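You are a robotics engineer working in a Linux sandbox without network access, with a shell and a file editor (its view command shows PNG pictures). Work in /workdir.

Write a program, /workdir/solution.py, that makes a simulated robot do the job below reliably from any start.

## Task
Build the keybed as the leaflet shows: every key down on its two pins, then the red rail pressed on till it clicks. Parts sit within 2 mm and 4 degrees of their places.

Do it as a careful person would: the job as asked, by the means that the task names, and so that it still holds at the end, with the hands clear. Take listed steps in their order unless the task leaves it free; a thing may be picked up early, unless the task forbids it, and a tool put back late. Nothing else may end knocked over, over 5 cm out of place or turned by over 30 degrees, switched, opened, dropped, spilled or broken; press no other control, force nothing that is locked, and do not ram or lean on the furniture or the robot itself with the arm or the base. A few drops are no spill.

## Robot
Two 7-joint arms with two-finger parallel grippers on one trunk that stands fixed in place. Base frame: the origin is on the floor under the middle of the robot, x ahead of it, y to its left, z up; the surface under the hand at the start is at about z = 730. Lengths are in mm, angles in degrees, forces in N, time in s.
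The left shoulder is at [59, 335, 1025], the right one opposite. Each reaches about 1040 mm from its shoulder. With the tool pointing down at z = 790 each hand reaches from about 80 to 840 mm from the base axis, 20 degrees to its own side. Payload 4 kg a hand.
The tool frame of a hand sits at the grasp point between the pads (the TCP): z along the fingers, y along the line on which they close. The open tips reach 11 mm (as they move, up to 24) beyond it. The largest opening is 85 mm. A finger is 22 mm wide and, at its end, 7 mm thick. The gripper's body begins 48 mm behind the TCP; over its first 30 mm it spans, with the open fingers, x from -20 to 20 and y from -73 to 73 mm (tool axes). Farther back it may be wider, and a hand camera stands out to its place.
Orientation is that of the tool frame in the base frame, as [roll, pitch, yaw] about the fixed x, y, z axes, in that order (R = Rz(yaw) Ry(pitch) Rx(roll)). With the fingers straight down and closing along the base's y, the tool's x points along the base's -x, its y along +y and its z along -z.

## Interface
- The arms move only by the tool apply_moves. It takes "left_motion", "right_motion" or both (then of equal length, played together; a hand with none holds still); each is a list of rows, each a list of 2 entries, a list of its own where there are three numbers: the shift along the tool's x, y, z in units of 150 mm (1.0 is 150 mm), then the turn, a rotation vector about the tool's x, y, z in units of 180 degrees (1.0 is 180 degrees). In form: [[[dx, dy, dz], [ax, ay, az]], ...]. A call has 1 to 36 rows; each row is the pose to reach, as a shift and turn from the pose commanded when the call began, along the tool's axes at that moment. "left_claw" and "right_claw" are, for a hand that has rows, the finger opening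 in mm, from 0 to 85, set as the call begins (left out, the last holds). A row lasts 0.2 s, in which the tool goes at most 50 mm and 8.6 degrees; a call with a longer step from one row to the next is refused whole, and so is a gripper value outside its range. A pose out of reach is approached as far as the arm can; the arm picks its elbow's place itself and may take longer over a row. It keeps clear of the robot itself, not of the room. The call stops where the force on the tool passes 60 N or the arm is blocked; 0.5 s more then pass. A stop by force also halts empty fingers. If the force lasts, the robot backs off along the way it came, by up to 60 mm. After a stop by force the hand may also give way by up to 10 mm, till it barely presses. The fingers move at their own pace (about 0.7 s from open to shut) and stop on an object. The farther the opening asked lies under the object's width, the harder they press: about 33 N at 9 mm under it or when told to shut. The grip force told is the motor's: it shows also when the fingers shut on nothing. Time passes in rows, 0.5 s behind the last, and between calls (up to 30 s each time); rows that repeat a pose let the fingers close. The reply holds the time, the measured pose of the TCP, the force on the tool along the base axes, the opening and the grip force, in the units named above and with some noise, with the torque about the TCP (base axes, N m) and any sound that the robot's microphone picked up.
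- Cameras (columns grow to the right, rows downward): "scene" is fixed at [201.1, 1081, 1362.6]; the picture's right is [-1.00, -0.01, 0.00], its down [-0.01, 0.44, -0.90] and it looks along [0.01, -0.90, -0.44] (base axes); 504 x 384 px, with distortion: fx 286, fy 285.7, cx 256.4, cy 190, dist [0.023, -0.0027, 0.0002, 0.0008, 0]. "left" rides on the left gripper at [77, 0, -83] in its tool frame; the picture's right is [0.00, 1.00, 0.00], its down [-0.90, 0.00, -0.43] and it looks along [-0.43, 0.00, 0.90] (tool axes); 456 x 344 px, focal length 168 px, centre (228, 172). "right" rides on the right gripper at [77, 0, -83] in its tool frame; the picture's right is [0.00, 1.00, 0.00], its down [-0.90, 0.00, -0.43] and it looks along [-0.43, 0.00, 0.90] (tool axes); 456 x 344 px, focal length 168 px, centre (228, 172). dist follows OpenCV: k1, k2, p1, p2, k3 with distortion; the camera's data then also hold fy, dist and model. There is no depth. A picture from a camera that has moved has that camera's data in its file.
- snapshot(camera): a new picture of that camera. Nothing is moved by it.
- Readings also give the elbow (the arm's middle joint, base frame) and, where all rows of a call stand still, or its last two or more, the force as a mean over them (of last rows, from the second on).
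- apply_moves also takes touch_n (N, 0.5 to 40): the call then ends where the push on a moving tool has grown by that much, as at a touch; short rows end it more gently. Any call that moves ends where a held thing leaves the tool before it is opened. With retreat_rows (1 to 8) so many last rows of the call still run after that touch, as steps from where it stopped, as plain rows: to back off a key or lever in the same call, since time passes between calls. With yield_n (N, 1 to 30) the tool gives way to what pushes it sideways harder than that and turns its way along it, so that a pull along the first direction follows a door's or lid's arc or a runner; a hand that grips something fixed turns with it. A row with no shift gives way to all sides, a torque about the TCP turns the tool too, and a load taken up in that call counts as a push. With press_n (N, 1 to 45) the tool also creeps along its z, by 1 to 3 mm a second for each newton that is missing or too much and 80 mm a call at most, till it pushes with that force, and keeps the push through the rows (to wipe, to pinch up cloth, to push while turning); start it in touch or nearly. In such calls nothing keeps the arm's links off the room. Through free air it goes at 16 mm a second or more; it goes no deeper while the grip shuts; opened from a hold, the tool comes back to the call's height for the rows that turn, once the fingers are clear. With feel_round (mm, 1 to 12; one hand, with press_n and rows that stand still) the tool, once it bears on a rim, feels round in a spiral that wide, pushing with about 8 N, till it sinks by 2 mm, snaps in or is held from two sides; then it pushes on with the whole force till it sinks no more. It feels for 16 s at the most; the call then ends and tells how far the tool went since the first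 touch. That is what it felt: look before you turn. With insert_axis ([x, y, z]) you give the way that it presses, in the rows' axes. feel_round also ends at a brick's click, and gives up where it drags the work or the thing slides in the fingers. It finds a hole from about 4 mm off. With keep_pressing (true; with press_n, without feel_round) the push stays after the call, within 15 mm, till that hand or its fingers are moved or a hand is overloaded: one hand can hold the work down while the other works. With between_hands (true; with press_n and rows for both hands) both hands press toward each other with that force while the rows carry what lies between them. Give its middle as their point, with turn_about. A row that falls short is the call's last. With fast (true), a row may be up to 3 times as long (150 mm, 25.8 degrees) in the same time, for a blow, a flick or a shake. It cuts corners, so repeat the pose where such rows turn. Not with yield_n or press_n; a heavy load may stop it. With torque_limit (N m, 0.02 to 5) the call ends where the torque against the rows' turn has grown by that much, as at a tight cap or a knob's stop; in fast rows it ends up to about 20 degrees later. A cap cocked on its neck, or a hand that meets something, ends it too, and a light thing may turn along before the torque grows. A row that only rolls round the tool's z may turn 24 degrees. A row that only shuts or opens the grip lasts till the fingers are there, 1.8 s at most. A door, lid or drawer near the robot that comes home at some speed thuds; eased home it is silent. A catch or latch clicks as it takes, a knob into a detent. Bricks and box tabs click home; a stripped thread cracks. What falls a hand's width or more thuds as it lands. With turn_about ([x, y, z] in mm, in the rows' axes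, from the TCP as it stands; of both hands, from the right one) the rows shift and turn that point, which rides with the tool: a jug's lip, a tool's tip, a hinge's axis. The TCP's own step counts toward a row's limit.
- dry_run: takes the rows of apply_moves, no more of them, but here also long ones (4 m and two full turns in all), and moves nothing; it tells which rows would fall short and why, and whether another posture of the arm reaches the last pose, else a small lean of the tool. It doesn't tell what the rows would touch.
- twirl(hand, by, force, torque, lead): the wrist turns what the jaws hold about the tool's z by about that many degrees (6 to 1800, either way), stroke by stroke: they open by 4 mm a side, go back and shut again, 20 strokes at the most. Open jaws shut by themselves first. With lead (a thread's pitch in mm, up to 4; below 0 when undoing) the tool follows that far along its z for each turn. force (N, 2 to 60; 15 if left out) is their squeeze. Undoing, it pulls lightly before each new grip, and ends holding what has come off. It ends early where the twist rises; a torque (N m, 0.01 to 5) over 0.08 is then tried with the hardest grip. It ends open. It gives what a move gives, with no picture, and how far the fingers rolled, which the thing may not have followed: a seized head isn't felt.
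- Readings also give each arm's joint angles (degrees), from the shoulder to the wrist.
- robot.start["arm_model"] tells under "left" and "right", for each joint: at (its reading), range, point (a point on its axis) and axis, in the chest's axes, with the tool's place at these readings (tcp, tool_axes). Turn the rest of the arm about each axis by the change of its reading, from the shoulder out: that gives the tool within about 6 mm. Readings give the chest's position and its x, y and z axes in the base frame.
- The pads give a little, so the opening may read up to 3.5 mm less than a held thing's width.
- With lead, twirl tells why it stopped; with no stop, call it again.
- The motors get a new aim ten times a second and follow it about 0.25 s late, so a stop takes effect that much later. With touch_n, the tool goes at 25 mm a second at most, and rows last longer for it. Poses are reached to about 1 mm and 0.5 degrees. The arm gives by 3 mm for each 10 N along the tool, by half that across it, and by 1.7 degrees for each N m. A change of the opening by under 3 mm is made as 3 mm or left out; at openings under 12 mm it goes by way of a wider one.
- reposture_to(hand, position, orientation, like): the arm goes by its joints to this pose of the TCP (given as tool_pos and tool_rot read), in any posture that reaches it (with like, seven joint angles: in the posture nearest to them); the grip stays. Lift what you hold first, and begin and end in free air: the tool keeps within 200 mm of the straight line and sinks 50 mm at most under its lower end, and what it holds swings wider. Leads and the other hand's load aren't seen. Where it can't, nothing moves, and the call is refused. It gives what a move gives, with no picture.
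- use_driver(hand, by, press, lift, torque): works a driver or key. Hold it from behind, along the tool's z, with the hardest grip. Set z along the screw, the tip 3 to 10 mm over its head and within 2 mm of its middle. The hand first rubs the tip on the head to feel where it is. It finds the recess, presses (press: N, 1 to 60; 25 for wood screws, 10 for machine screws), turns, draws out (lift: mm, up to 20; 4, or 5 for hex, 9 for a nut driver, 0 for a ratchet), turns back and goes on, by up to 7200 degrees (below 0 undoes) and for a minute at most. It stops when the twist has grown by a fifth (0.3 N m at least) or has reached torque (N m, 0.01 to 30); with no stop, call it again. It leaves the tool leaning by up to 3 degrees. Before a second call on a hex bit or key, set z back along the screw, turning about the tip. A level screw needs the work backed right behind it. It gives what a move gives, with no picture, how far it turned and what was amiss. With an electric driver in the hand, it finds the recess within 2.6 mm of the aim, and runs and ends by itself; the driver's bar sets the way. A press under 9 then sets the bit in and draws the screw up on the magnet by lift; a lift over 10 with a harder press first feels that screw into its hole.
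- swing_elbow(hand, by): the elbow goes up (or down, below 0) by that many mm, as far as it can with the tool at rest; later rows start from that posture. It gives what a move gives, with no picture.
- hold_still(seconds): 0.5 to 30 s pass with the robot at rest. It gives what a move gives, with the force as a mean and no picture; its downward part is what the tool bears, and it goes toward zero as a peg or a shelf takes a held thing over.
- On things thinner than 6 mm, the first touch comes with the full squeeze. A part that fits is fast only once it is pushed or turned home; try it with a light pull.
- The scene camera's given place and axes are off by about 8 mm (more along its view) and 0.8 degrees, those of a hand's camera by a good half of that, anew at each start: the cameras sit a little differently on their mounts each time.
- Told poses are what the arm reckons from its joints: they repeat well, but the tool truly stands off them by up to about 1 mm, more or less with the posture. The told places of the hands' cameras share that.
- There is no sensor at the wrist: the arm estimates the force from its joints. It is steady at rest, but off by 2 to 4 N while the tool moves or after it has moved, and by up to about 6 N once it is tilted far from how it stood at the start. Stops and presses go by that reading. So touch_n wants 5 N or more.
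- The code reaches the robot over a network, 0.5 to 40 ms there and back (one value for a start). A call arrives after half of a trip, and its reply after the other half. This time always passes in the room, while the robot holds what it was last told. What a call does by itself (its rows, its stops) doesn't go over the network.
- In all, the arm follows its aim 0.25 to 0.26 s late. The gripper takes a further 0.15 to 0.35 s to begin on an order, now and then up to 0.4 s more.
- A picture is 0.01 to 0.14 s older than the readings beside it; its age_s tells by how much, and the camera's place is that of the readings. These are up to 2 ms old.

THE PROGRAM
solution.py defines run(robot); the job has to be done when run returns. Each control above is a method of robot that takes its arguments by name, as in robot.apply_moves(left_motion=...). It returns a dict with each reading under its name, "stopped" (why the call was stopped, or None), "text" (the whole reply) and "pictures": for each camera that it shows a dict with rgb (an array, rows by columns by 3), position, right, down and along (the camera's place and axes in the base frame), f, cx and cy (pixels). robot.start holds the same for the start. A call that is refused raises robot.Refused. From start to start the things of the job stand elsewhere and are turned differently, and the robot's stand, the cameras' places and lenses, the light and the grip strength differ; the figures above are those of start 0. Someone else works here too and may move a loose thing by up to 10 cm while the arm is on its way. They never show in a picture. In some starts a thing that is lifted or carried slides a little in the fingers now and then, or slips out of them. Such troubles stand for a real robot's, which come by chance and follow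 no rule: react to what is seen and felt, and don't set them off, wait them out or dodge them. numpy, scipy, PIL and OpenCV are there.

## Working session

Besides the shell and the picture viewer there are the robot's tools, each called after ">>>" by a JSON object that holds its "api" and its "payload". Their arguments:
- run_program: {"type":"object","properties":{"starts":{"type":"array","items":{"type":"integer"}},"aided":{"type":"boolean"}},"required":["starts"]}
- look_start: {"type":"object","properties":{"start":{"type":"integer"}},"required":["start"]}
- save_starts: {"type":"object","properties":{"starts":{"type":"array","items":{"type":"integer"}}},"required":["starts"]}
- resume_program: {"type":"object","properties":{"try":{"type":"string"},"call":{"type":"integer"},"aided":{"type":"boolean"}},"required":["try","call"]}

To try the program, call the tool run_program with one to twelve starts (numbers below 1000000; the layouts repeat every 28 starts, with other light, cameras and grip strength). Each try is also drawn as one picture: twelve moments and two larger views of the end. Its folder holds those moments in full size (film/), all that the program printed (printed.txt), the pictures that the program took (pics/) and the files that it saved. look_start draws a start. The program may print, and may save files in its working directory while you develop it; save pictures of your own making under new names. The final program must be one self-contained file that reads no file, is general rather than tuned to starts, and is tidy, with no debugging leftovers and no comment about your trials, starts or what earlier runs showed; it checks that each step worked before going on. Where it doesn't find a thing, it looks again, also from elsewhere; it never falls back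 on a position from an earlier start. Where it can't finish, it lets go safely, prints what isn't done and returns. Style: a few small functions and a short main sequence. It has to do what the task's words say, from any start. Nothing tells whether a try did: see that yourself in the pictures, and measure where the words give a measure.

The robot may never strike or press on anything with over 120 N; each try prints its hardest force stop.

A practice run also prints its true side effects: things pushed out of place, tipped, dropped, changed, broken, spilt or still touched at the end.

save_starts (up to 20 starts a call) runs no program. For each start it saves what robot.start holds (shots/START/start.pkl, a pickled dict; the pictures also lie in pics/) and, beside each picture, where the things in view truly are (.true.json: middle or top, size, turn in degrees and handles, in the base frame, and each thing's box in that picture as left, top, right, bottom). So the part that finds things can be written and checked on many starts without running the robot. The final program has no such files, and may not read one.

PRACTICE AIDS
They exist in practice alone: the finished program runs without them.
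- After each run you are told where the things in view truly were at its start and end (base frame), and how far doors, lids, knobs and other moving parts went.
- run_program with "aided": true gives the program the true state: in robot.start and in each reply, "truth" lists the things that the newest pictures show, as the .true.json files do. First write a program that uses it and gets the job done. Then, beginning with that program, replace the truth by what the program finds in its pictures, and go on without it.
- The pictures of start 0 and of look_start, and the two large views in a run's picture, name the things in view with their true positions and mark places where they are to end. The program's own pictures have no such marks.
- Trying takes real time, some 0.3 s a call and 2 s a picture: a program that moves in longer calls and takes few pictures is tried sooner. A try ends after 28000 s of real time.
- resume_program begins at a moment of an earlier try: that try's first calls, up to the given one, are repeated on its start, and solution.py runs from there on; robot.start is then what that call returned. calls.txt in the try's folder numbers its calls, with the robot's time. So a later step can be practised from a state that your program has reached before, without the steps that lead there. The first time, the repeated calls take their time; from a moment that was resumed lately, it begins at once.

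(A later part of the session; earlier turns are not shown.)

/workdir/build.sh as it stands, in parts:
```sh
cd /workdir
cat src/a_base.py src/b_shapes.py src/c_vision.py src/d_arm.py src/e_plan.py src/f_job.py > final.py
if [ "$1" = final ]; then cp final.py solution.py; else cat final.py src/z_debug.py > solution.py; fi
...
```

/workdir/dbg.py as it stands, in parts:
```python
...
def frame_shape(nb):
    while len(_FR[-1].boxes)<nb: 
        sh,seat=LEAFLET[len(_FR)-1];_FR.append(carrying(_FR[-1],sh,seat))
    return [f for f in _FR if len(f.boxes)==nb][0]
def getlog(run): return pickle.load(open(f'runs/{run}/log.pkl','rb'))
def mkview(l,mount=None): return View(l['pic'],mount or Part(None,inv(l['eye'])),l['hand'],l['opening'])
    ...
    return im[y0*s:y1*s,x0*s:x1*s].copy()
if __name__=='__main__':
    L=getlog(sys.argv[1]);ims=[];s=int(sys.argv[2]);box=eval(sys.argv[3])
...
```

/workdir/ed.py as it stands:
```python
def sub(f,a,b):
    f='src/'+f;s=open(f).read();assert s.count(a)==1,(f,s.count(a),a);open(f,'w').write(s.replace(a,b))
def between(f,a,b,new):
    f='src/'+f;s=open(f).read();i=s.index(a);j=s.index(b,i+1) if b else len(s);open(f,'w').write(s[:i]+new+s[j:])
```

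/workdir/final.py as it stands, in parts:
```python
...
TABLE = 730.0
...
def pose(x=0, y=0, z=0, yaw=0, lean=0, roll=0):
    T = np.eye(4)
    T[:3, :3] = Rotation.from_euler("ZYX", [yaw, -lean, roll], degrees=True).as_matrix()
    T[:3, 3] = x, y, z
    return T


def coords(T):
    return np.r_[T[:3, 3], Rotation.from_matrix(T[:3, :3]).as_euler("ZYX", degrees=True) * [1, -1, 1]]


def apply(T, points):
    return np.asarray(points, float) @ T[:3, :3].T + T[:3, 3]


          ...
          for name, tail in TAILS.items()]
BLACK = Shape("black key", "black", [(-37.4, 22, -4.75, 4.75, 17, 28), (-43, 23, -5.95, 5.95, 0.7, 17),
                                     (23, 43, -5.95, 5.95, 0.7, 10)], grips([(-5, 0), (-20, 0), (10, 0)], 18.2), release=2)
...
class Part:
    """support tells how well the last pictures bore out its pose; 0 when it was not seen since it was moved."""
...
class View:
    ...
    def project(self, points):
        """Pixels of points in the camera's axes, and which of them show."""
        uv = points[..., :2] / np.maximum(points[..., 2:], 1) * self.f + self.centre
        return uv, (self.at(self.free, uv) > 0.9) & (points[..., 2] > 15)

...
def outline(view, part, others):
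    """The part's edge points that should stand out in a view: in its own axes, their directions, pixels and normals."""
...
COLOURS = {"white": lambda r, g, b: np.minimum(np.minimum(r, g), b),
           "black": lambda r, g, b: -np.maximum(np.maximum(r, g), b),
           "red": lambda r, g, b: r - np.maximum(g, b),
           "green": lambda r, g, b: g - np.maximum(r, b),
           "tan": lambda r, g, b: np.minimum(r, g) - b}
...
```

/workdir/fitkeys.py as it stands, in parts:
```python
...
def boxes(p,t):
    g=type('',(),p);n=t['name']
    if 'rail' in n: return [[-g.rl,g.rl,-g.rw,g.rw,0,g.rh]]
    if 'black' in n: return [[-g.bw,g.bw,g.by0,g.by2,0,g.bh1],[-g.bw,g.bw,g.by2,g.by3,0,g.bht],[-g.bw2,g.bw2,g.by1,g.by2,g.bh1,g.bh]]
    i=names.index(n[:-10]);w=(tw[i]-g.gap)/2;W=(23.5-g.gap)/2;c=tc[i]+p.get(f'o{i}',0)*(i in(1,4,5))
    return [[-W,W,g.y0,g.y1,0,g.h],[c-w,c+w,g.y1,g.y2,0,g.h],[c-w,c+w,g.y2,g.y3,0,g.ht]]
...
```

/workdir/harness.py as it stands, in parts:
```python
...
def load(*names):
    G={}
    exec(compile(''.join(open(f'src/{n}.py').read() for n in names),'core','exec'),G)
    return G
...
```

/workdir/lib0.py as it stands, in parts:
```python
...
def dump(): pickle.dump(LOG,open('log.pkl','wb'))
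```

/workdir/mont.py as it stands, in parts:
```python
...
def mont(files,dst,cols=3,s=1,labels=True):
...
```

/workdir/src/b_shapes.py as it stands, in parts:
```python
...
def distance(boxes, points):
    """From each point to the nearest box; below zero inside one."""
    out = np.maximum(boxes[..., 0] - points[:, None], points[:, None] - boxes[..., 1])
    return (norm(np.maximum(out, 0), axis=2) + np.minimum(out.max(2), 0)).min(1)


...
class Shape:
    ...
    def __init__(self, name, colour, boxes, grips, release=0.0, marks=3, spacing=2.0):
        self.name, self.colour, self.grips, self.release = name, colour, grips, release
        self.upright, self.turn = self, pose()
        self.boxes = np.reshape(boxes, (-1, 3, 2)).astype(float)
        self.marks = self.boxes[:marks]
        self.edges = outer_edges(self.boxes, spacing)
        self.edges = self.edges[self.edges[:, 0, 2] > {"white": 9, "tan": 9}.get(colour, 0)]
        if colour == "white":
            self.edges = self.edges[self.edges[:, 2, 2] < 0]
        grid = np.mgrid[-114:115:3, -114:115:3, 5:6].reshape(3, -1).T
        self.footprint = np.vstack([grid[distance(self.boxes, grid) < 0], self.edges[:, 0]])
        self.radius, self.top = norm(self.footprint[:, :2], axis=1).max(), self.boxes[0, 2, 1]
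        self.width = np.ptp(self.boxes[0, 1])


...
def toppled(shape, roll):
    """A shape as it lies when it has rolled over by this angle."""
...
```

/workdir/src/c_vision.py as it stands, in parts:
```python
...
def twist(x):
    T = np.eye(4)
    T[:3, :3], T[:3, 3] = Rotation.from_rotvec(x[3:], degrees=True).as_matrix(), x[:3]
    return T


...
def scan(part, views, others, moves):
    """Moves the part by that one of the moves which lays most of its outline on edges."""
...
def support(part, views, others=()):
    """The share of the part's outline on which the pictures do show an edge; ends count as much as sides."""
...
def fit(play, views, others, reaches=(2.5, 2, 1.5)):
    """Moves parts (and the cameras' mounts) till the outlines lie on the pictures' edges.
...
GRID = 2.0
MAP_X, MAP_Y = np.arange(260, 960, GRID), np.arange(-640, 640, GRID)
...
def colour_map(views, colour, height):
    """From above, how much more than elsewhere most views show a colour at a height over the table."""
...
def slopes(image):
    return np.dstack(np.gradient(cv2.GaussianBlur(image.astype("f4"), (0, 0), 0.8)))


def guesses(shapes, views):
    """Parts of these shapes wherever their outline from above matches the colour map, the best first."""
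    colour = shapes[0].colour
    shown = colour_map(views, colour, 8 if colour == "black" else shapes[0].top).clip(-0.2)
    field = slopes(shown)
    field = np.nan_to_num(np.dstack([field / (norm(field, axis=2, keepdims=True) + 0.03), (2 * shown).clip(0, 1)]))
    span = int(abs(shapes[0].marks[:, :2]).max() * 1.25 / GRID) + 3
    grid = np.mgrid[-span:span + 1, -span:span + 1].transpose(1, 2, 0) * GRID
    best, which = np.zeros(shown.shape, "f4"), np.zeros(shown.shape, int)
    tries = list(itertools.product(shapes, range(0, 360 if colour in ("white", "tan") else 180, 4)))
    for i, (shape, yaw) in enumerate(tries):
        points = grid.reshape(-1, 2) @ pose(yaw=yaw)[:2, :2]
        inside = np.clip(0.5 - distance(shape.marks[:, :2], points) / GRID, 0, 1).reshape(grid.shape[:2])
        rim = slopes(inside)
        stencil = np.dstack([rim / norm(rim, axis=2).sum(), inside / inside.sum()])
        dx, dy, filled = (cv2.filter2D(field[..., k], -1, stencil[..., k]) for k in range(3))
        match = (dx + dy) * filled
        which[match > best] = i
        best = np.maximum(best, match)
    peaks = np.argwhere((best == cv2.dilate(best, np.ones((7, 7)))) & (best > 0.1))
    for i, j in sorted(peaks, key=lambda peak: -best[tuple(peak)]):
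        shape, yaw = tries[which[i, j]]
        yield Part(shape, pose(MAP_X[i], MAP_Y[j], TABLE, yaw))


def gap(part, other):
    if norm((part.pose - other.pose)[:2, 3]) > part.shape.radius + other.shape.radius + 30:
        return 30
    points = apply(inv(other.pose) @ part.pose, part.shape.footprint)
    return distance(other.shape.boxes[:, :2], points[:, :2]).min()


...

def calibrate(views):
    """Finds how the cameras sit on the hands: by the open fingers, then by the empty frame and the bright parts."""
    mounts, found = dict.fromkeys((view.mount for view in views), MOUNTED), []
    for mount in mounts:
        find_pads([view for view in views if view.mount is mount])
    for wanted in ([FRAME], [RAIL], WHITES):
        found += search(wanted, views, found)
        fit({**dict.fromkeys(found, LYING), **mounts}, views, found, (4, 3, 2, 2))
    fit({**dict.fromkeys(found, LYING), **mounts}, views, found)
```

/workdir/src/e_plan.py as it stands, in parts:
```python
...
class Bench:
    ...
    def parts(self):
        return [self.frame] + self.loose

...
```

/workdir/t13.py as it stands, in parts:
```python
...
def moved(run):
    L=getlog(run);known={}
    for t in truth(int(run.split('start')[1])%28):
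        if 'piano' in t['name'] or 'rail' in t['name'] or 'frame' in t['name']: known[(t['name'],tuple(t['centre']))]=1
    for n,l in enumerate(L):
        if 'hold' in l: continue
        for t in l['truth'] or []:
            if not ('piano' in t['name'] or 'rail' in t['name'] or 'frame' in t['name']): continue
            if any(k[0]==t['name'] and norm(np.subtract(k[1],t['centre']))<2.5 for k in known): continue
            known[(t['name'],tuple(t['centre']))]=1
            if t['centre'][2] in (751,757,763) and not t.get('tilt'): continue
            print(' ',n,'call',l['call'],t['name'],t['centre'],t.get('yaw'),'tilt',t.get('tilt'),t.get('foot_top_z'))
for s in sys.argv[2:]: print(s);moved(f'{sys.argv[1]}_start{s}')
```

>>> {"api": "run_program", "payload": {"starts": [4,10,17,25,26,12], "aided": true}}

```text
start 4: the program ran to its end; ended at 983 s after 492 calls; force stops 0; side effects: none; picture: runs/014_start4/film.png
truly, at the start (base frame, mm): keybed frame middle [649.0, 10.0, 747.0], turned -90.0 degrees; low c piano key middle [461.0, -51.0, 738.0], turned -95.0 degrees; black piano key middle [432.0, 228.0, 744.0], turned -83.0 degrees; d piano key middle [467.0, 102.0, 738.0], turned -91.0 degrees; black piano key middle [468.0, -304.0, 744.0], turned -169.0 degrees; e piano key middle [443.0, -175.0, 738.0], turned -87.0 degrees; f piano key middle [468.0, 0.0, 738.0], turned -84.0 degrees; black piano key middle [725.0, 184.0, 744.0], turned 82.0 degrees; g piano key middle [600.0, -297.0, 738.0], turned 137.0 degrees; black piano key middle [487.0, 303.0, 744.0], turned 56.0 degrees; a piano key middle [487.0, 163.0, 738.0], turned -90.0 degrees; black piano key middle [663.0, 249.0, 744.0], turned 69.0 degrees;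 b piano key middle [462.0, -130.0, 738.0], turned -89.0 degrees; high c piano key middle [475.0, 55.0, 738.0], turned -85.0 degrees; key rail middle [735.0, -297.0, 739.0], turned -82.0 degrees; bent model leg middle [566.0, 385.0, 769.0], turned -70.0 degrees
truly, at the end (base frame, mm): keybed frame middle [649.0, 10.0, 747.0], turned -90.0 degrees; low c piano key middle [652.0, 93.0, 751.0], turned -90.0 degrees; black piano key middle [575.0, -193.0, 736.0], turned 32.0 degrees; d piano key middle [652.0, 69.0, 751.0], turned -90.0 degrees; black piano key middle [610.0, 22.0, 766.0], turned 63.0 degrees; e piano key middle [651.0, 46.0, 751.0], turned -90.0 degrees; f piano key middle [652.0, 22.0, 751.0], turned -90.0 degrees; black piano key middle [725.0, 184.0, 744.0], turned 82.0 degrees; g piano key middle [652.0, -1.0, 751.0], turned -90.0 degrees; black piano key middle [644.0, 71.0, 774.0], turned -7.0 degrees; a piano key middle [509.0, 37.0, 751.0], turned -85.0 degrees; black piano key middle [436.0, 128.0, 736.0], turned -118.0 degrees; b piano key middle [454.0, -69.0, 738.0], turned -101.0 degrees; high c piano key middle [475.0, 55.0, 738.0], turned -85.0 degrees; key rail middle [671.0, 65.0, 769.0], turned 80.0 degrees; claw arm middle [455.0, 401.0, 759.0], turned -75.0 degrees
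truly, parts that move: brown mailer left front ear turns from 90 (shut) to 0 (open) degrees: -0 at the start, -0 to -0 on the way, -0 at the end; brown mailer left inner wall turns from 90 (shut) to 0 (open) degrees: -0 at the start, -0 to -0 on the way, -0 at the end; brown mailer left lid wing turns from 90 (shut) to 0 (open) degrees: 0 at the start, 0 to 0 on the way, 0 at the end; brown mailer front wall turns from 90 (shut) to 0 (open) degrees: 0 at the start, 0 to 0 on the way, 0 at the end; brown mailer left outer wall turns from 90 (shut) to 0 (open) degrees: -0 at the start, -0 to -0 on the way, -0 at the end; brown mailer left wall top turns from 90 (shut) to 0 (open) degrees: -0 at the start, -0 to -0 on the way, -0 at the end; brown mailer left back ear turns from 90 (shut) to 0 (open) degrees: 0 at the start, 0 to 0 on the way, 0 at the end

start 10: the program ran to its end; ended at 1054 s after 517 calls; force stops 0; side effects: none; picture: runs/014_start10/film.png
truly, at the start (base frame, mm): keybed frame middle [689.0, -105.0, 747.0], turned 90.0 degrees; low c piano key middle [457.0, -100.0, 738.0], turned -91.0 degrees; black piano key middle [584.0, 76.0, 744.0], turned 169.0 degrees; d piano key middle [442.0, 139.0, 738.0], turned 88.0 degrees; black piano key middle [442.0, -363.0, 744.0], turned 86.0 degrees; e piano key middle [427.0, -264.0, 738.0], turned -165.0 degrees; f piano key middle [448.0, -45.0, 738.0], turned -81.0 degrees; black piano key middle [755.0, 90.0, 744.0], turned 114.0 degrees; g piano key middle [701.0, -384.0, 738.0], turned -31.0 degrees; black piano key middle [723.0, 157.0, 744.0], turned 85.0 degrees; a piano key middle [499.0, 240.0, 738.0], turned 133.0 degrees; black piano key middle [508.0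, 20.0, 744.0], turned -104.0 degrees; b piano key middle [507.0, -158.0, 738.0], turned -98.0 degrees; high c piano key middle [542.0, -263.0, 738.0], turned -177.0 degrees; key rail middle [693.0, -277.0, 739.0], turned 180.0 degrees; bent model leg middle [566.0, 335.0, 769.0], turned -70.0 degrees
truly, at the end (base frame, mm): keybed frame middle [689.0, -105.0, 747.0], turned 90.0 degrees; black piano key middle [554.0, 118.0, 736.0], turned -164.0 degrees; d piano key middle [731.0, 98.0, 738.0], turned 73.0 degrees; black piano key middle [591.0, 18.0, 744.0], turned -65.0 degrees; e piano key middle [681.0, 151.0, 742.0], turned 50.0 degrees; f piano key middle [448.0, -45.0, 738.0], turned -81.0 degrees; black piano key middle [462.0, 69.0, 744.0], turned -99.0 degrees; g piano key middle [542.0, -33.0, 738.0], turned 16.0 degrees; black piano key middle [725.0, 162.0, 744.0], turned 77.0 degrees; a piano key middle [499.0, 240.0, 738.0], turned 133.0 degrees; black piano key middle [635.0, 102.0, 736.0], turned 42.0 degrees; high c piano key middle [542.0, -263.0, 738.0], turned -177.0 degrees; key rail middle [511.0, -185.0, 756.0], turned 122.0 degrees; brown mailer left front ear middle [425.0, -524.0, 731.0], turned to -0.0 degrees (shut 90.0, open 0.0); model hip block middle [465.0, 490.0, 742.0], turned -78.0 degrees; claw arm middle [455.0, 351.0, 759.0], turned -75.0 degrees
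truly, parts that move: brown mailer left front ear turns from 90 (shut) to 0 (open) degrees: -0 at the start, -0 to -0 on the way, -0 at the end; brown mailer left inner wall turns from 90 (shut) to 0 (open) degrees: -0 at the start, -0 to -0 on the way, -0 at the end; brown mailer left back ear turns from 90 (shut) to 0 (open) degrees: 0 at the start, 0 to 0 on the way, 0 at the end; brown mailer left lid wing turns from 90 (shut) to 0 (open) degrees: 0 at the start, 0 to 0 on the way, 0 at the end; brown mailer left wall top turns from 90 (shut) to 0 (open) degrees: -0 at the start, -0 to -0 on the way, -0 at the end; brown mailer front wall turns from 90 (shut) to 0 (open) degrees: 0 at the start, 0 to 0 on the way, 0 at the end

start 17: the program ran to its end; ended at 1005 s after 509 calls; force stops 0; side effects: none; picture: runs/014_start17/film.png
truly, at the start (base frame, mm): keybed frame middle [635.0, -211.0, 747.0], turned -95.0 degrees; low c piano key middle [457.0, -133.0, 738.0], turned -78.0 degrees; black piano key middle [439.0, 193.0, 744.0], turned -8.0 degrees; d piano key middle [459.0, 0.0, 738.0], turned -89.0 degrees; black piano key middle [399.0, -456.0, 744.0], turned -155.0 degrees; e piano key middle [459.0, -260.0, 738.0], turned -87.0 degrees; f piano key middle [673.0, 3.0, 738.0], turned -151.0 degrees; black piano key middle [360.0, -107.0, 744.0], turned -173.0 degrees; g piano key middle [458.0, -355.0, 738.0], turned -109.0 degrees; black piano key middle [612.0, 184.0, 744.0], turned 140.0 degrees; a piano key middle [501.0, 50.0, 738.0], turned -100.0 degrees; black piano key middle [513.0, 125.0, 744.0], turned -55.0 degrees; b piano key middle [442.0, -196.0, 738.0], turned -89.0 degrees; high c piano key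 middle [458.0, -48.0, 738.0], turned -82.0 degrees; key rail middle [668.0, -453.0, 739.0], turned 127.0 degrees; bent model leg middle [566.0, 285.0, 769.0], turned -70.0 degrees
truly, at the end (base frame, mm): keybed frame middle [635.0, -211.0, 747.0], turned -95.0 degrees; low c piano key middle [646.0, -129.0, 751.0], turned -96.0 degrees; black piano key middle [439.0, 193.0, 744.0], turned -8.0 degrees; d piano key middle [459.0, 0.0, 738.0], turned -89.0 degrees; black piano key middle [661.0, -56.0, 736.0], turned -117.0 degrees; e piano key middle [448.0, -150.0, 741.0], turned 155.0 degrees; f piano key middle [673.0, 3.0, 738.0], turned -151.0 degrees; black piano key middle [539.0, -261.0, 744.0], turned -38.0 degrees; g piano key middle [533.0, 13.0, 755.0], turned -67.0 degrees; black piano key middle [501.0, -70.0, 756.0], turned 14.0 degrees; a piano key middle [539.0, 28.0, 738.0], turned 48.0 degrees; black piano key middle [540.0, -164.0, 743.0], turned -144.0 degrees; b piano key middle [442.0, -195.0, 738.0], turned -87.0 degrees; high c piano key middle [458.0, -48.0, 738.0], turned -82.0 degrees; key rail middle [588.0, -182.0, 760.0], turned 26.0 degrees; model hip block middle [465.0, 440.0, 742.0], turned -78.0 degrees
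truly, parts that move: brown mailer left inner wall turns from 90 (shut) to 0 (open) degrees: -0 at the start, -0 to -0 on the way, -0 at the end; brown mailer left lid wing turns from 90 (shut) to 0 (open) degrees: 0 at the start, 0 to 0 on the way, 0 at the end

start 25: the program ran to its end; ended at 1204 s after 588 calls; force stops 0; side effects: none; picture: runs/014_start25/film.png
truly, at the start (base frame, mm): keybed frame middle [623.0, -81.0, 747.0], turned -89.0 degrees; low c piano key middle [443.0, -153.0, 738.0], turned -88.0 degrees; black piano key middle [575.0, 262.0, 744.0], turned 88.0 degrees; d piano key middle [451.0, 43.0, 738.0], turned -85.0 degrees; black piano key middle [394.0, -407.0, 744.0], turned 172.0 degrees; e piano key middle [459.0, -196.0, 738.0], turned -88.0 degrees; f piano key middle [440.0, -69.0, 738.0], turned -85.0 degrees; black piano key middle [633.0, 116.0, 744.0], turned 8.0 degrees; g piano key middle [519.0, -265.0, 738.0], turned -106.0 degrees; black piano key middle [427.0, 192.0, 744.0], turned -87.0 degrees; a piano key middle [461.0, 123.0, 738.0], turned -88.0 degrees; black piano key middle [714.0, 148.0, 744.0], turned -53.0 degrees; b piano key middle [489.0, -380.0, 738.0], turned -69.0 degrees; high c piano key middle [448.0, -2.0, 738.0], turned -88.0 degrees; key rail middle [688.0, -358.0, 739.0], turned 60.0 degrees; bent model leg middle [566.0, 335.0, 769.0], turned -70.0 degrees
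truly, at the end (base frame, mm): keybed frame middle [623.0, -81.0, 747.0], turned -89.0 degrees; low c piano key middle [626.0, 2.0, 751.0], turned -89.0 degrees; black piano key middle [559.0, 82.0, 736.0], turned 111.0 degrees; d piano key middle [626.0, -22.0, 751.0], turned -89.0 degrees; black piano key middle [477.0, -301.0, 744.0], turned 75.0 degrees; e piano key middle [459.0, -196.0, 738.0], turned -88.0 degrees; f piano key middle [440.0, -69.0, 738.0], turned -85.0 degrees; black piano key middle [633.0, 116.0, 744.0], turned 8.0 degrees; g piano key middle [667.0, -131.0, 757.0], turned -175.0 degrees; black piano key middle [461.0, 48.0, 736.0], turned -70.0 degrees; a piano key middle [461.0, 123.0, 738.0], turned -88.0 degrees; black piano key middle [443.0, -100.0, 736.0], turned 108.0 degrees; b piano key middle [624.0, -45.0, 762.0], turned -70.0 degrees; high c piano key middle [448.0, -2.0, 738.0], turned -88.0 degrees; key rail middle [681.0, -231.0, 739.0], turned 40.0 degrees; brown mailer left front ear middle [425.0, -524.0, 731.0], turned to -0.0 degrees (shut 90.0, open 0.0)
truly, parts that move: brown mailer left front ear turns from 90 (shut) to 0 (open) degrees: -0 at the start, -0 to -0 on the way, -0 at the end; brown mailer left inner wall turns from 90 (shut) to 0 (open) degrees: -0 at the start, -0 to -0 on the way, -0 at the end; brown mailer left back ear turns from 90 (shut) to 0 (open) degrees: 0 at the start, 0 to 0 on the way, 0 at the end; brown mailer left lid wing turns from 90 (shut) to 0 (open) degrees: 0 at the start, 0 to 0 on the way, 0 at the end; brown mailer front wall turns from 90 (shut) to 0 (open) degrees: 0 at the start, 0 to 0 on the way, 0 at the end; brown mailer left wall top turns from 90 (shut) to 0 (open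) degrees: -0 at the start, -0 to -0 on the way, -0 at the end
Trying again: the left arm was stopped on its way

start 26: the program ran to its end; ended at 1073 s after 516 calls; force stops 0; side effects: none; picture: runs/014_start26/film.png
truly, at the start (base frame, mm): keybed frame middle [680.0, -62.0, 747.0], turned -92.0 degrees; low c piano key middle [436.0, -105.0, 738.0], turned -83.0 degrees; black piano key middle [633.0, 149.0, 744.0], turned -171.0 degrees; d piano key middle [495.0, 59.0, 738.0], turned -93.0 degrees; black piano key middle [542.0, -243.0, 744.0], turned 44.0 degrees; e piano key middle [716.0, -254.0, 738.0], turned 89.0 degrees; f piano key middle [475.0, -52.0, 738.0], turned -90.0 degrees; black piano key middle [637.0, 81.0, 744.0], turned -88.0 degrees; g piano key middle [407.0, -338.0, 738.0], turned 177.0 degrees; black piano key middle [709.0, 169.0, 744.0], turned -24.0 degrees; a piano key middle [463.0, 132.0, 738.0], turned -89.0 degrees; black piano key middle [422.0, 230.0, 744.0], turned -116.0 degrees; b piano key middle [463.0, -171.0, 738.0], turned -98.0 degrees; high c piano key middle [433.0, 5.0, 738.0], turned -94.0 degrees; key rail middle [589.0, -359.0, 739.0], turned -28.0 degrees; bent model leg middle [566.0, 335.0, 769.0], turned -70.0 degrees
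truly, at the end (base frame, mm): keybed frame middle [680.0, -62.0, 747.0], turned -92.0 degrees; low c piano key middle [686.0, 20.0, 751.0], turned -92.0 degrees; black piano key middle [627.0, 155.0, 744.0], turned -171.0 degrees; d piano key middle [495.0, 60.0, 738.0], turned -95.0 degrees; black piano key middle [458.0, 123.0, 761.0], turned 139.0 degrees; e piano key middle [530.0, 55.0, 749.0], turned -95.0 degrees; f piano key middle [683.0, -71.0, 760.0], turned 122.0 degrees; black piano key middle [667.0, -35.0, 755.0], turned -37.0 degrees; g piano key middle [407.0, -338.0, 738.0], turned 177.0 degrees; black piano key middle [664.0, 106.0, 744.0], turned -11.0 degrees; a piano key middle [463.0, 132.0, 738.0], turned -89.0 degrees; black piano key middle [524.0, -47.0, 744.0], turned -178.0 degrees; high c piano key middle [472.0, -8.0, 741.0], turned 41.0 degrees; key rail middle [631.0, 108.0, 752.0], turned 51.0 degrees; brown mailer left front ear middle [425.0, -524.0, 731.0], turned to -0.0 degrees (shut 90.0, open 0.0); model hip block middle [465.0, 490.0, 742.0], turned -78.0 degrees
truly, parts that move: brown mailer left front ear turns from 90 (shut) to 0 (open) degrees: -0 at the start, -0 to -0 on the way, -0 at the end; brown mailer left inner wall turns from 90 (shut) to 0 (open) degrees: -0 at the start, -0 to -0 on the way, -0 at the end; brown mailer left back ear turns from 90 (shut) to 0 (open) degrees: 0 at the start, 0 to 0 on the way, 0 at the end; brown mailer left lid wing turns from 90 (shut) to 0 (open) degrees: 0 at the start, 0 to 0 on the way, 0 at the end; brown mailer left wall top turns from 90 (shut) to 0 (open) degrees: -0 at the start, -0 to -0 on the way, -0 at the end; brown mailer front wall turns from 90 (shut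) to 0 (open) degrees: 0 at the start, 0 to 0 on the way, 0 at the end; brown mailer lid turns from 90 (shut) to 0 (open) degrees: -0 at the start, -0 to -0 on the way, -0 at the end; brown mailer tuck flap turns from 90 (shut) to 0 (open) degrees: -0 at the start, -0 to -0 on the way, -0 at the end

start 12: the program ran to its end; ended at 1085 s after 546 calls; force stops 0; side effects: none; picture: runs/014_start12/film.png
truly, at the start (base frame, mm): keybed frame middle [659.0, -163.0, 747.0], turned -98.0 degrees; low c piano key middle [453.0, -189.0, 738.0], turned -89.0 degrees; black piano key middle [524.0, 148.0, 744.0], turned -49.0 degrees; d piano key middle [514.0, 21.0, 738.0], turned -101.0 degrees; black piano key middle [488.0, -392.0, 744.0], turned 146.0 degrees; e piano key middle [467.0, -251.0, 738.0], turned -104.0 degrees; f piano key middle [439.0, -108.0, 738.0], turned -68.0 degrees; black piano key middle [640.0, 212.0, 744.0], turned 100.0 degrees; g piano key middle [602.0, -324.0, 738.0], turned 86.0 degrees; black piano key middle [657.0, 25.0, 744.0], turned -107.0 degrees; a piano key middle [474.0, 82.0, 738.0], turned 97.0 degrees; black piano key middle [755.0, 147.0, 744.0], turned -72.0 degrees; b piano key middle [365.0, -312.0, 738.0], turned 177.0 degrees; high c piano key middle [469.0, -38.0, 738.0], turned -90.0 degrees; key rail middle [657.0, -428.0, 739.0], turned -149.0 degrees; brown mailer left inner wall middle [495.0, -500.0, 731.0], turned to -0.0 degrees (shut 90.0, open 0.0)
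truly, at the end (base frame, mm): keybed frame middle [659.0, -163.0, 747.0], turned -98.0 degrees; low c piano key middle [674.0, -82.0, 751.0], turned -98.0 degrees; black piano key middle [524.0, 148.0, 744.0], turned -49.0 degrees; d piano key middle [671.0, -105.0, 751.0], turned -99.0 degrees; e piano key middle [668.0, -128.0, 751.0], turned -98.0 degrees; f piano key middle [462.0, -3.0, 738.0], turned -96.0 degrees; black piano key middle [581.0, -341.0, 736.0], turned -56.0 degrees; g piano key middle [495.0, -18.0, 755.0], turned 94.0 degrees; a piano key middle [474.0, 82.0, 738.0], turned 97.0 degrees; black piano key middle [755.0, 147.0, 744.0], turned -72.0 degrees; b piano key middle [365.0, -312.0, 738.0], turned 177.0 degrees; high c piano key middle [469.0, -38.0, 738.0], turned -90.0 degrees; key rail middle [552.0, -192.0, 754.0], turned -102.0 degrees; model hip block middle [465.0, 440.0, 742.0], turned -78.0 degrees; brown mailer left front ear middle [425.0, -574.0, 731.0], turned to -0.0 degrees (shut 90.0, open 0.0); brown mailer left inner wall middle [495.0, -500.0, 731.0], turned to -0.0 degrees (shut 90.0, open 0.0)
truly, parts that move: brown mailer left inner wall turns from 90 (shut) to 0 (open) degrees: -0 at the start, -0 to -0 on the way, -0 at the end; brown mailer left lid wing turns from 90 (shut) to 0 (open) degrees: 0 at the start, 0 to 0 on the way, 0 at the end; brown mailer left wall top turns from 90 (shut) to 0 (open) degrees: -0 at the start, -0 to -0 on the way, -0 at the end; brown mailer left front ear turns from 90 (shut) to 0 (open) degrees: -0 at the start, -0 to -0 on the way, -0 at the end; brown mailer front wall turns from 90 (shut) to 0 (open) degrees: 0 at the start, 0 to 0 on the way, 0 at the end; brown mailer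 left outer wall turns from 90 (shut) to 0 (open) degrees: -0 at the start, -0 to -0 on the way, -0 at the end; brown mailer left back ear turns from 90 (shut) to 0 (open) degrees: 0 at the start, 0 to 0 on the way, 0 at the end
```

```bash
cd /workdir; cat > cases.py <<'E'
from dbg import *
def tname(n): return {'rail':'key rail','black key':'black piano key','C3 key':'low c piano key','C4 key':'high c piano key'}.get(n,n[0].lower()+' piano key')
def things(L,n):
    T={}
    for x in L[n:n+20]:
        for t in x['truth']:
            if 'piano' in t['name'] or 'rail' in t['name']: T[(t['name'],tuple(t['centre']))]=t
    return list(T.values())
def collect(runs):
    C=[]
    for run in runs:
        L=getlog(run);prev=None
        for n,x in enumerate(L):
            if 'before' not in x: continue
            T=things(L,n)
            lost=[(nm,p) for nm,_,p,_ in x['before']['loose'] if p[2,3]>735]
            if lost and prev:
                nm,p=lost[0]
                c=[t for t in T if t['name']==tname(nm) and not any(q['name']==t['name'] and norm(np.subtract(q['centre'],t['centre']))<1.5 for q in prev)]
                if c:
                    t=min(c,key=lambda t:norm(np.subtract(t['centre'][:2],p[:2,3])))
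                    C.append(dict(run=run,n=n,name=nm,last=p,t=t,all=T,before=x['before'],after=x['after'],views=[{k:l[k] for k in('side','hand','eye','opening','pic')} for l in L[n:n+20]]))
            prev=T
    return C
if __name__=='__main__':
    C=collect([r[5:] for r in sorted(glob.glob('runs/014_*'))]+['013_start9','013_start14'])
    os.makedirs('cases',exist_ok=True)
    for i,c in enumerate(C):
        pickle.dump(c,open(f'cases/{i:02d}.pkl','wb'));t=c['t']
        print(i,c['run'][9:],c['name'][:2],[int(v) for v in t['centre']],'tilt',t['tilt'],'z',[int(v-730) for v in t['foot_top_z']],'d',int(norm(np.subtract(t['centre'][:2],c['last'][:2,3]))),end=' | ' if i%2==0 else '\n')
    print();print(C[0]['t'])
E
python cases.py
```

```text
0 10 bl [591, 18, 744] tilt 0 z [0, 28] d 10 | 1 10 bl [635, 102, 736] tilt 90 z [0, 12] d 44
2 10 bl [462, 69, 744] tilt 0 z [0, 28] d 6 | 3 10 G  [542, -33, 738] tilt 180 z [0, 17] d 49
4 10 bl [554, 118, 736] tilt 90 z [0, 12] d 13 | 5 10 D  [731, 99, 738] tilt 180 z [0, 17] d 40
6 10 E  [681, 151, 742] tilt 149 z [-6, 29] d 12 | 7 10 ra [511, -185, 756] tilt 0 z [17, 35] d 3
8 12 bl [459, -339, 744] tilt 0 z [0, 28] d 12 | 9 12 G  [540, 49, 738] tilt 0 z [0, 17] d 1
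10 12 bl [659, -154, 761] tilt 24 z [10, 52] d 13 | 11 12 bl [581, -341, 736] tilt 90 z [0, 12] d 12
12 12 bl [564, -215, 744] tilt 90 z [0, 27] d 33 | 13 12 F  [462, -3, 738] tilt 180 z [0, 17] d 23
14 12 G  [495, -18, 755] tilt 0 z [17, 34] d 2 | 15 12 ra [552, -192, 754] tilt 13 z [0, 47] d 29
16 17 bl [490, -47, 761] tilt 0 z [17, 45] d 4 | 17 17 bl [544, -162, 743] tilt 91 z [0, 25] d 48
18 17 bl [661, -56, 736] tilt 90 z [0, 12] d 43 | 19 17 bl [544, -266, 747] tilt 86 z [6, 27] d 15
20 17 A  [539, 28, 738] tilt 0 z [0, 17] d 52 | 21 17 E  [448, -150, 741] tilt 90 z [0, 22] d 50
22 17 G  [533, 13, 755] tilt 0 z [17, 34] d 3 | 23 17 ra [588, -182, 760] tilt 7 z [10, 50] d 6
24 25 C3 [452, -146, 738] tilt 0 z [0, 17] d 29 | 25 25 B  [624, -45, 762] tilt 57 z [12, 52] d 21
26 25 bl [477, -301, 744] tilt 0 z [0, 28] d 11 | 27 25 G  [591, -275, 738] tilt 0 z [0, 17] d 1
28 25 bl [443, -100, 736] tilt 90 z [0, 12] d 25 | 29 25 G  [667, -131, 757] tilt 7 z [10, 44] d 7
30 25 bl [461, 48, 736] tilt 90 z [0, 12] d 35 | 31 25 bl [559, 82, 736] tilt 90 z [0, 12] d 61
32 25 ra [681, -231, 739] tilt 0 z [0, 18] d 11 | 33 26 bl [666, -45, 754] tilt 66 z [13, 35] d 22
34 26 F  [683, -71, 760] tilt 39 z [13, 47] d 5 | 35 26 bl [458, 123, 761] tilt 0 z [17, 45] d 9
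36 26 bl [524, -47, 744] tilt 0 z [0, 28] d 16 | 37 26 bl [656, 113, 744] tilt 0 z [0, 28] d 2
38 26 C4 [472, -8, 741] tilt 90 z [0, 22] d 36 | 39 26 E  [530, 55, 749] tilt 83 z [0, 39] d 7
40 26 ra [631, 108, 752] tilt 85 z [0, 43] d 18 | 41 4 bl [648, 63, 774] tilt 0 z [30, 58] d 0
42 4 bl [575, -193, 736] tilt 90 z [0, 12] d 22 | 43 4 bl [593, 10, 774] tilt 0 z [30, 58] d 5
44 4 bl [436, 128, 736] tilt 90 z [0, 12] d 40 | 45 4 A  [509, 37, 751] tilt 91 z [9, 33] d 17
46 4 ra [671, 65, 769] tilt 0 z [30, 48] d 2 | 47 9 C4 [729, 99, 751] tilt 85 z [0, 42] d 53
48 14 bl [432, -351, 744] tilt 0 z [0, 28] d 18 | 49 14 bl [670, 237, 744] tilt 0 z [0, 28] d 78

{'name': 'black piano key', 'centre': [591.0, 18.0, 744.0], 'size': [12.0, 86.0, 28.0], 'yaw': -65.0, 'tilt': 0, 'foot_top_z': [730.0, 758.0]}
```

```bash
cd /workdir; cat > cs.py <<'E'
from dbg import *
def getcase(i):
    c=pickle.load(open(f'cases/{i:02d}.pkl','rb'));M={k:Part(None,p) for k,p in c['after']['mounts'].items()}
    c['V']=[mkview(l,M[l['side']]) for l in c['views']];return c
def closeup(c,centre,parts=(),rank=0,size=250,others=()):
    ok=[]
    for v in c['V']:
        s=apply(inv(v.camera),np.array([centre])+[[0,0,0],[40,40,0],[-40,40,0],[40,-40,0],[-40,-40,0]]);uv,sh=v.project(s)
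        ok.append((norm(s[0])+100*(~sh).sum(),v,uv[0],s[0,2]))
    _,v,uv,d=sorted(ok,key=lambda x:x[0])[rank];k=size/(2*90*v.f/d)
    A=np.array([[k,0,size/2-k*uv[0]],[0,k,size/2-k*uv[1]]]);im=cv2.warpAffine(np.clip(v.picture['rgb']*1.2,0,255).astype('u1')[...,::-1].copy(),A,(size,size),flags=cv2.INTER_CUBIC)
    for p in parts:
        for q in outline(v,p,others)[2]: cv2.circle(im,tuple(((A@[*q,1])*16).astype(int).tolist()),10,(255,0,255),-1,cv2.LINE_AA,4)
    return im
if __name__=='__main__':
    ims=[]
    for i in map(int,sys.argv[1:]):
        c=getcase(i);im=closeup(c,c['t']['centre']);cv2.putText(im,f"{i} {c['name']}",(3,14),0,.5,(0,255,255),1);ims.append(im)
    mont(ims,'v/a.png',5)
E
python cs.py 6 10 19 25 29 34 39 43 45 47 3 21 12 33 22
```

```text
(no output)
```

View /workdir/v/a.png

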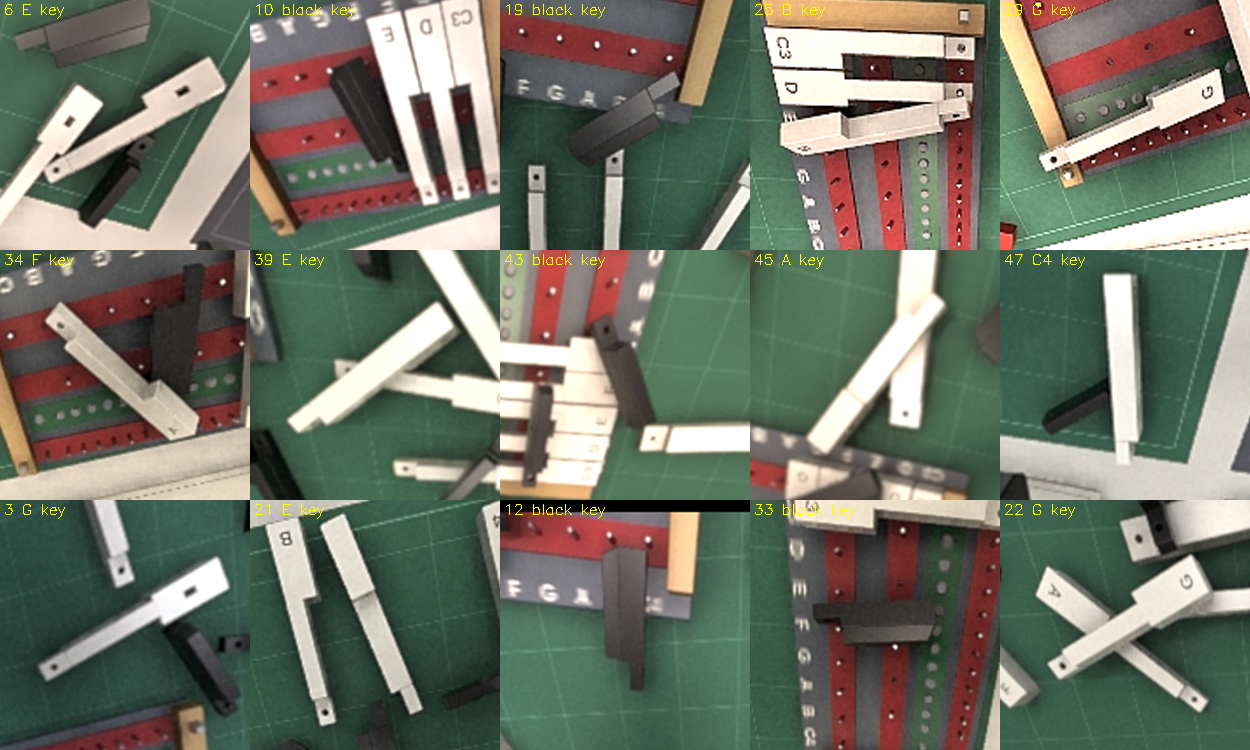

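```bash
cd /workdir; python - <<'E'
from ed import *
between('c_vision.py','def guesses(','def gap(','''def guesses(shapes, views, rest=0, around=(610, 0), within=640):
    """Parts of these shapes wherever their outline from above matches the colour map, the best first.

    rest is the height over the table at which they lie."""
    colour, rows, columns = shapes[0].colour, abs(MAP_X - around[0]) <= within, abs(MAP_Y - around[1]) <= within
    shown = colour_map(views, colour, rest + (8 if colour == "black" else shapes[0].top))[rows][:, columns].clip(-0.2)
    field = slopes(shown)
    field = np.nan_to_num(np.dstack([field / (norm(field, axis=2, keepdims=True) + 0.03), (2 * shown).clip(0, 1)]))
    span = int(abs(shapes[0].marks[:, :2]).max() * 1.25 / GRID) + 3
    grid = np.mgrid[-span:span + 1, -span:span + 1].transpose(1, 2, 0) * GRID
    best, which = np.zeros(shown.shape, "f4"), np.zeros(shown.shape, int)
    tries = list(itertools.product(shapes, range(0, 360, 4)))
    for i, (shape, yaw) in enumerate(tries):
        points = grid.reshape(-1, 2) @ pose(yaw=yaw)[:2, :2]
        inside = np.clip(0.5 - distance(shape.marks[:, :2], points) / GRID, 0, 1).reshape(grid.shape[:2])
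        rim = slopes(inside)
        stencil = np.dstack([rim / norm(rim, axis=2).sum(), inside / inside.sum()])
        dx, dy, filled = (cv2.filter2D(field[..., k], -1, stencil[..., k]) for k in range(3))
        match = (dx + dy) * filled
        which[match > best] = i
        best = np.maximum(best, match)
    peaks = np.argwhere((best == cv2.dilate(best, np.ones((7, 7)))) & (best > 0.05))
    for i, j in sorted(peaks, key=lambda peak: -best[tuple(peak)]):
        shape, yaw = tries[which[i, j]]
        yield Part(shape, pose(MAP_X[rows][i], MAP_Y[columns][j], TABLE + rest, yaw))


''')
sub('c_vision.py','''def calibrate(''','''TUMBLED = (8, 8, 8, 15, 8, 8)
JOLTS = np.random.default_rng(0).normal(size=(700, 6)) * [5, 2.5, 6, 16, 8, 2.5]


def overlap(part, others):
    """The share of a part that is sunk in the table or in other parts."""
    points = apply(part.pose, [(x, box[1].mean(), box[2].mean()) for box in part.shape.boxes for x in np.linspace(*box[0], 9)])
    return np.mean(np.any([points[:, 2] < TABLE] + [distance(other.shape.boxes, apply(inv(other.pose), points)) < 1
                                                    for other in others], axis=0))


def jolt(part, views, others, shares):
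    """Fits a part that may lie tilted and at any height."""
    pivot = pose(0, 0, 0.7 * part.shape.top)
    for share in shares:
        scan(part, views, others, pivot @ twist(share * JOLTS) @ inv(pivot))
    fit({part: TUMBLED}, views, others)
    part.support = support(part, views, others) * (1 - overlap(part, others)) ** 2
    return part


def hunt(lost, views, others):
    """Looks for a part round where it last was, whichever way up it lies and whatever it lies on."""
    shapes, found = [toppled(lost.shape.upright, roll) for roll in (0, 90, 180, 270)], []
    for shape, rest in itertools.product(shapes, (0, 12, 25)):
        clear = (guess for guess in guesses([shape], views, rest, lost.pose[:2, 3], 180) if overlap(guess, others) < 0.5)
        found += [jolt(guess, views, others, (1, 0.4)) for guess in itertools.islice(clear, 2)]
    return found


def calibrate(''')
sub('c_vision.py','''    T = np.eye(4)
    T[:3, :3], T[:3, 3] = Rotation.from_rotvec(x[3:], degrees=True).as_matrix(), x[:3]
    return T''','''    T = np.tile(np.eye(4), x.shape[:-1] + (1, 1))
    T[..., :3, :3], T[..., :3, 3] = Rotation.from_rotvec(x[..., 3:], degrees=True).as_matrix(), x[..., :3]
    return T''')
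sub('b_shapes.py','''self.radius, self.top = norm(self.footprint[:, :2], axis=1).max(), self.boxes[0, 2, 1]''','''self.radius, self.top = norm(self.footprint[:, :2], axis=1).max(), self.boxes[0, 2, 1]''')
E
cat >> cs.py <<'E'
def centre(p):
    b=p.shape.upright.boxes;return apply(p.pose@p.shape.turn,(b[:,:,0].min(0)+b[:,:,1].max(0))/2)
def judge(p,t):
    T=p.pose@p.shape.turn;tilt=np.degrees(np.arccos(np.clip(T[2,2],-1,1)))
    z=apply(p.pose,[c for b in p.shape.boxes for c in itertools.product(*b)])[:,2]
    return norm(centre(p)-t['centre']),abs(tilt-t['tilt']),abs(z.max()-t['foot_top_z'][1])
def setup(c):
    a=c['after'];t=c['t']
    O=[Part(frame_shape(a['frame'][0]),a['frame'][1])]+[Part(toppled(SH[n],r%360),p) for n,r,p,_ in a['loose']]
    from cases import tname
    O=[o for o in O if o.shape.name=='frame' or any(tname(o.shape.name)==q['name'] and q is not t and q['centre']!=t['centre'] and norm(centre(o)-q['centre'])<3 and q['tilt']<5 for q in c['all'])]
    unknown=[q for q in c['all'] if q['centre']!=t['centre'] and not any(norm(centre(o)-q['centre'])<3 for o in O[1:])]
    return Part(SH[c['name']],c['last']),O,unknown
E
sed -i 's/^if __name__/if 0 and __name__/' cs.py
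cat > t25.py <<'E'
from cs import *
cv2.setNumThreads(1)
for i in eval(sys.argv[1]):
    c=getcase(i);lost,O,U=setup(c);t0=time.time()
    F=hunt(lost,c['V'],O)
    pickle.dump([(round(coords(p.shape.turn)[5])%360,p.pose,p.support) for p in F],open(f'cases/h{i:02d}.pkl','wb'))
    F=[p for p in F if not any(norm(centre(p)-q['centre'])<min(25,norm(centre(p)-c['t']['centre'])) for q in U)]
    F.sort(key=lambda p:-p.support);J=[judge(p,c['t']) for p in F]
    good=[k for k,j in enumerate(J) if j[0]<4 and j[1]<20 and j[2]<5]
    print(i,c['name'][:2],c['t']['tilt'],'OK' if good[:1]==[0] else f'BAD good:{good[:1]} {[round(float(F[k].support),2) for k in good[:1]]}',np.round(J[0]).astype(int),round(F[0].support,2),f'{time.time()-t0:.0f}s',flush=True)
E
export OMP_NUM_THREADS=1 OPENBLAS_NUM_THREADS=1; python t25.py "range(0,50,2)" > a0.txt 2>&1 & python t25.py "range(1,50,2)" > a1.txt 2>&1; wait; sort -n a0.txt a1.txt | paste - - 
```

```text
0 bl 0 OK [1 0 0] 0.54 12s	1 bl 90 BAD good:[] [] [108  75  21] 0.26 12s
2 bl 0 OK [0 0 0] 0.53 11s	3 G  180 OK [0 0 0] 0.7 13s
4 bl 90 BAD good:[] [] [143  76  36] 0.27 11s	5 D  180 OK [1 1 0] 0.72 14s
6 E  149 OK [0 1 0] 0.66 14s	7 ra 0 OK [1 0 0] 0.58 17s
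8 bl 0 OK [2 1 1] 0.38 11s	9 G  0 OK [1 0 0] 0.7 14s
10 bl 24 BAD good:[] [] [13 11  6] 0.31 12s	11 bl 90 BAD good:[] [] [ 4 23  8] 0.4 11s
12 bl 90 OK [0 3 1] 0.42 11s	13 F  180 OK [1 1 1] 0.71 14s
14 G  0 OK [1 1 1] 0.58 14s	15 ra 13 BAD good:[3] [0.61] [  1 156   0] 0.63 18s
16 bl 0 OK [1 0 1] 0.47 12s	17 bl 91 BAD good:[] [] [226  89  18] 0.29 12s
18 bl 90 BAD good:[] [] [158  63  48] 0.35 12s	19 bl 86 BAD good:[] [] [153  39   9] 0.37 12s
20 A  0 OK [0 1 0] 0.56 14s	21 E  90 OK [1 1 0] 0.63 13s
22 G  0 OK [1 1 1] 0.52 14s	23 ra 7 OK [1 0 1] 0.61 18s
24 C3 0 OK [1 0 0] 0.65 13s	25 B  57 BAD good:[] [] [0 1 8] 0.55 15s
26 bl 0 OK [1 2 1] 0.58 11s	27 G  0 OK [1 0 0] 0.7 14s
28 bl 90 OK [1 1 1] 0.48 11s	29 G  7 OK [1 0 3] 0.67 15s
30 bl 90 BAD good:[] [] [14 72 19] 0.3 12s	31 bl 90 BAD good:[] [] [141   9   9] 0.27 12s
32 ra 0 OK [1 0 1] 0.7 18s	33 bl 66 OK [0 1 1] 0.45 12s
34 F  39 OK [1 3 5] 0.53 15s	35 bl 0 OK [1 1 0] 0.39 12s
36 bl 0 OK [1 1 0] 0.38 12s	37 bl 0 OK [1 1 1] 0.47 12s
38 C4 90 OK [0 1 0] 0.58 13s	39 E  83 OK [0 0 1] 0.61 14s
40 ra 85 OK [2 4 1] 0.41 19s	41 bl 0 OK [1 3 0] 0.3 13s
42 bl 90 OK [2 0 0] 0.49 12s	43 bl 0 OK [2 1 1] 0.35 13s
44 bl 90 OK [1 0 0] 0.4 12s	45 A  91 OK [1 0 2] 0.49 16s
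46 ra 0 BAD good:[3] [0.51] [  1 179   1] 0.52 21s	47 C4 85 OK [1 1 1] 0.61 17s
48 bl 0 OK [0 1 0] 0.51 13s	49 bl 0 OK [1 1 1] 0.33 15s
```

```bash
cd /workdir; cat > t26.py <<'E'
from cs import *
def vals(r,g,b): return np.maximum(np.maximum(r,g),b),np.minimum(np.minimum(r,g),b)
COLOURS['b1']=lambda r,g,b: -2*g+np.minimum(r,b)*1.5
COLOURS['b2']=lambda r,g,b: -3*vals(r,g,b)[0]+2*vals(r,g,b)[1]
rows=[]
for i in (1,4,17,19,30,10):
    c=getcase(i);x,y,z=c['t']['centre'];ims=[cv2.resize(closeup(c,c['t']['centre']),(200,200))]
    for col in ('black','b2'):
      for h in (z-730+4,):
        m=colour_map(c['V'],col,h)[abs(MAP_X-x)<100][:,abs(MAP_Y-y)<100]
        ims.append(cv2.cvtColor(cv2.resize(np.clip(np.nan_to_num(m)*150+100,0,255).astype('u1')[::-1,::-1],(200,200),interpolation=cv2.INTER_NEAREST),cv2.COLOR_GRAY2BGR))
    rows+=ims
mont(rows,'v/a.png',6)
E
python t26.py
```

```text
(no output)
```

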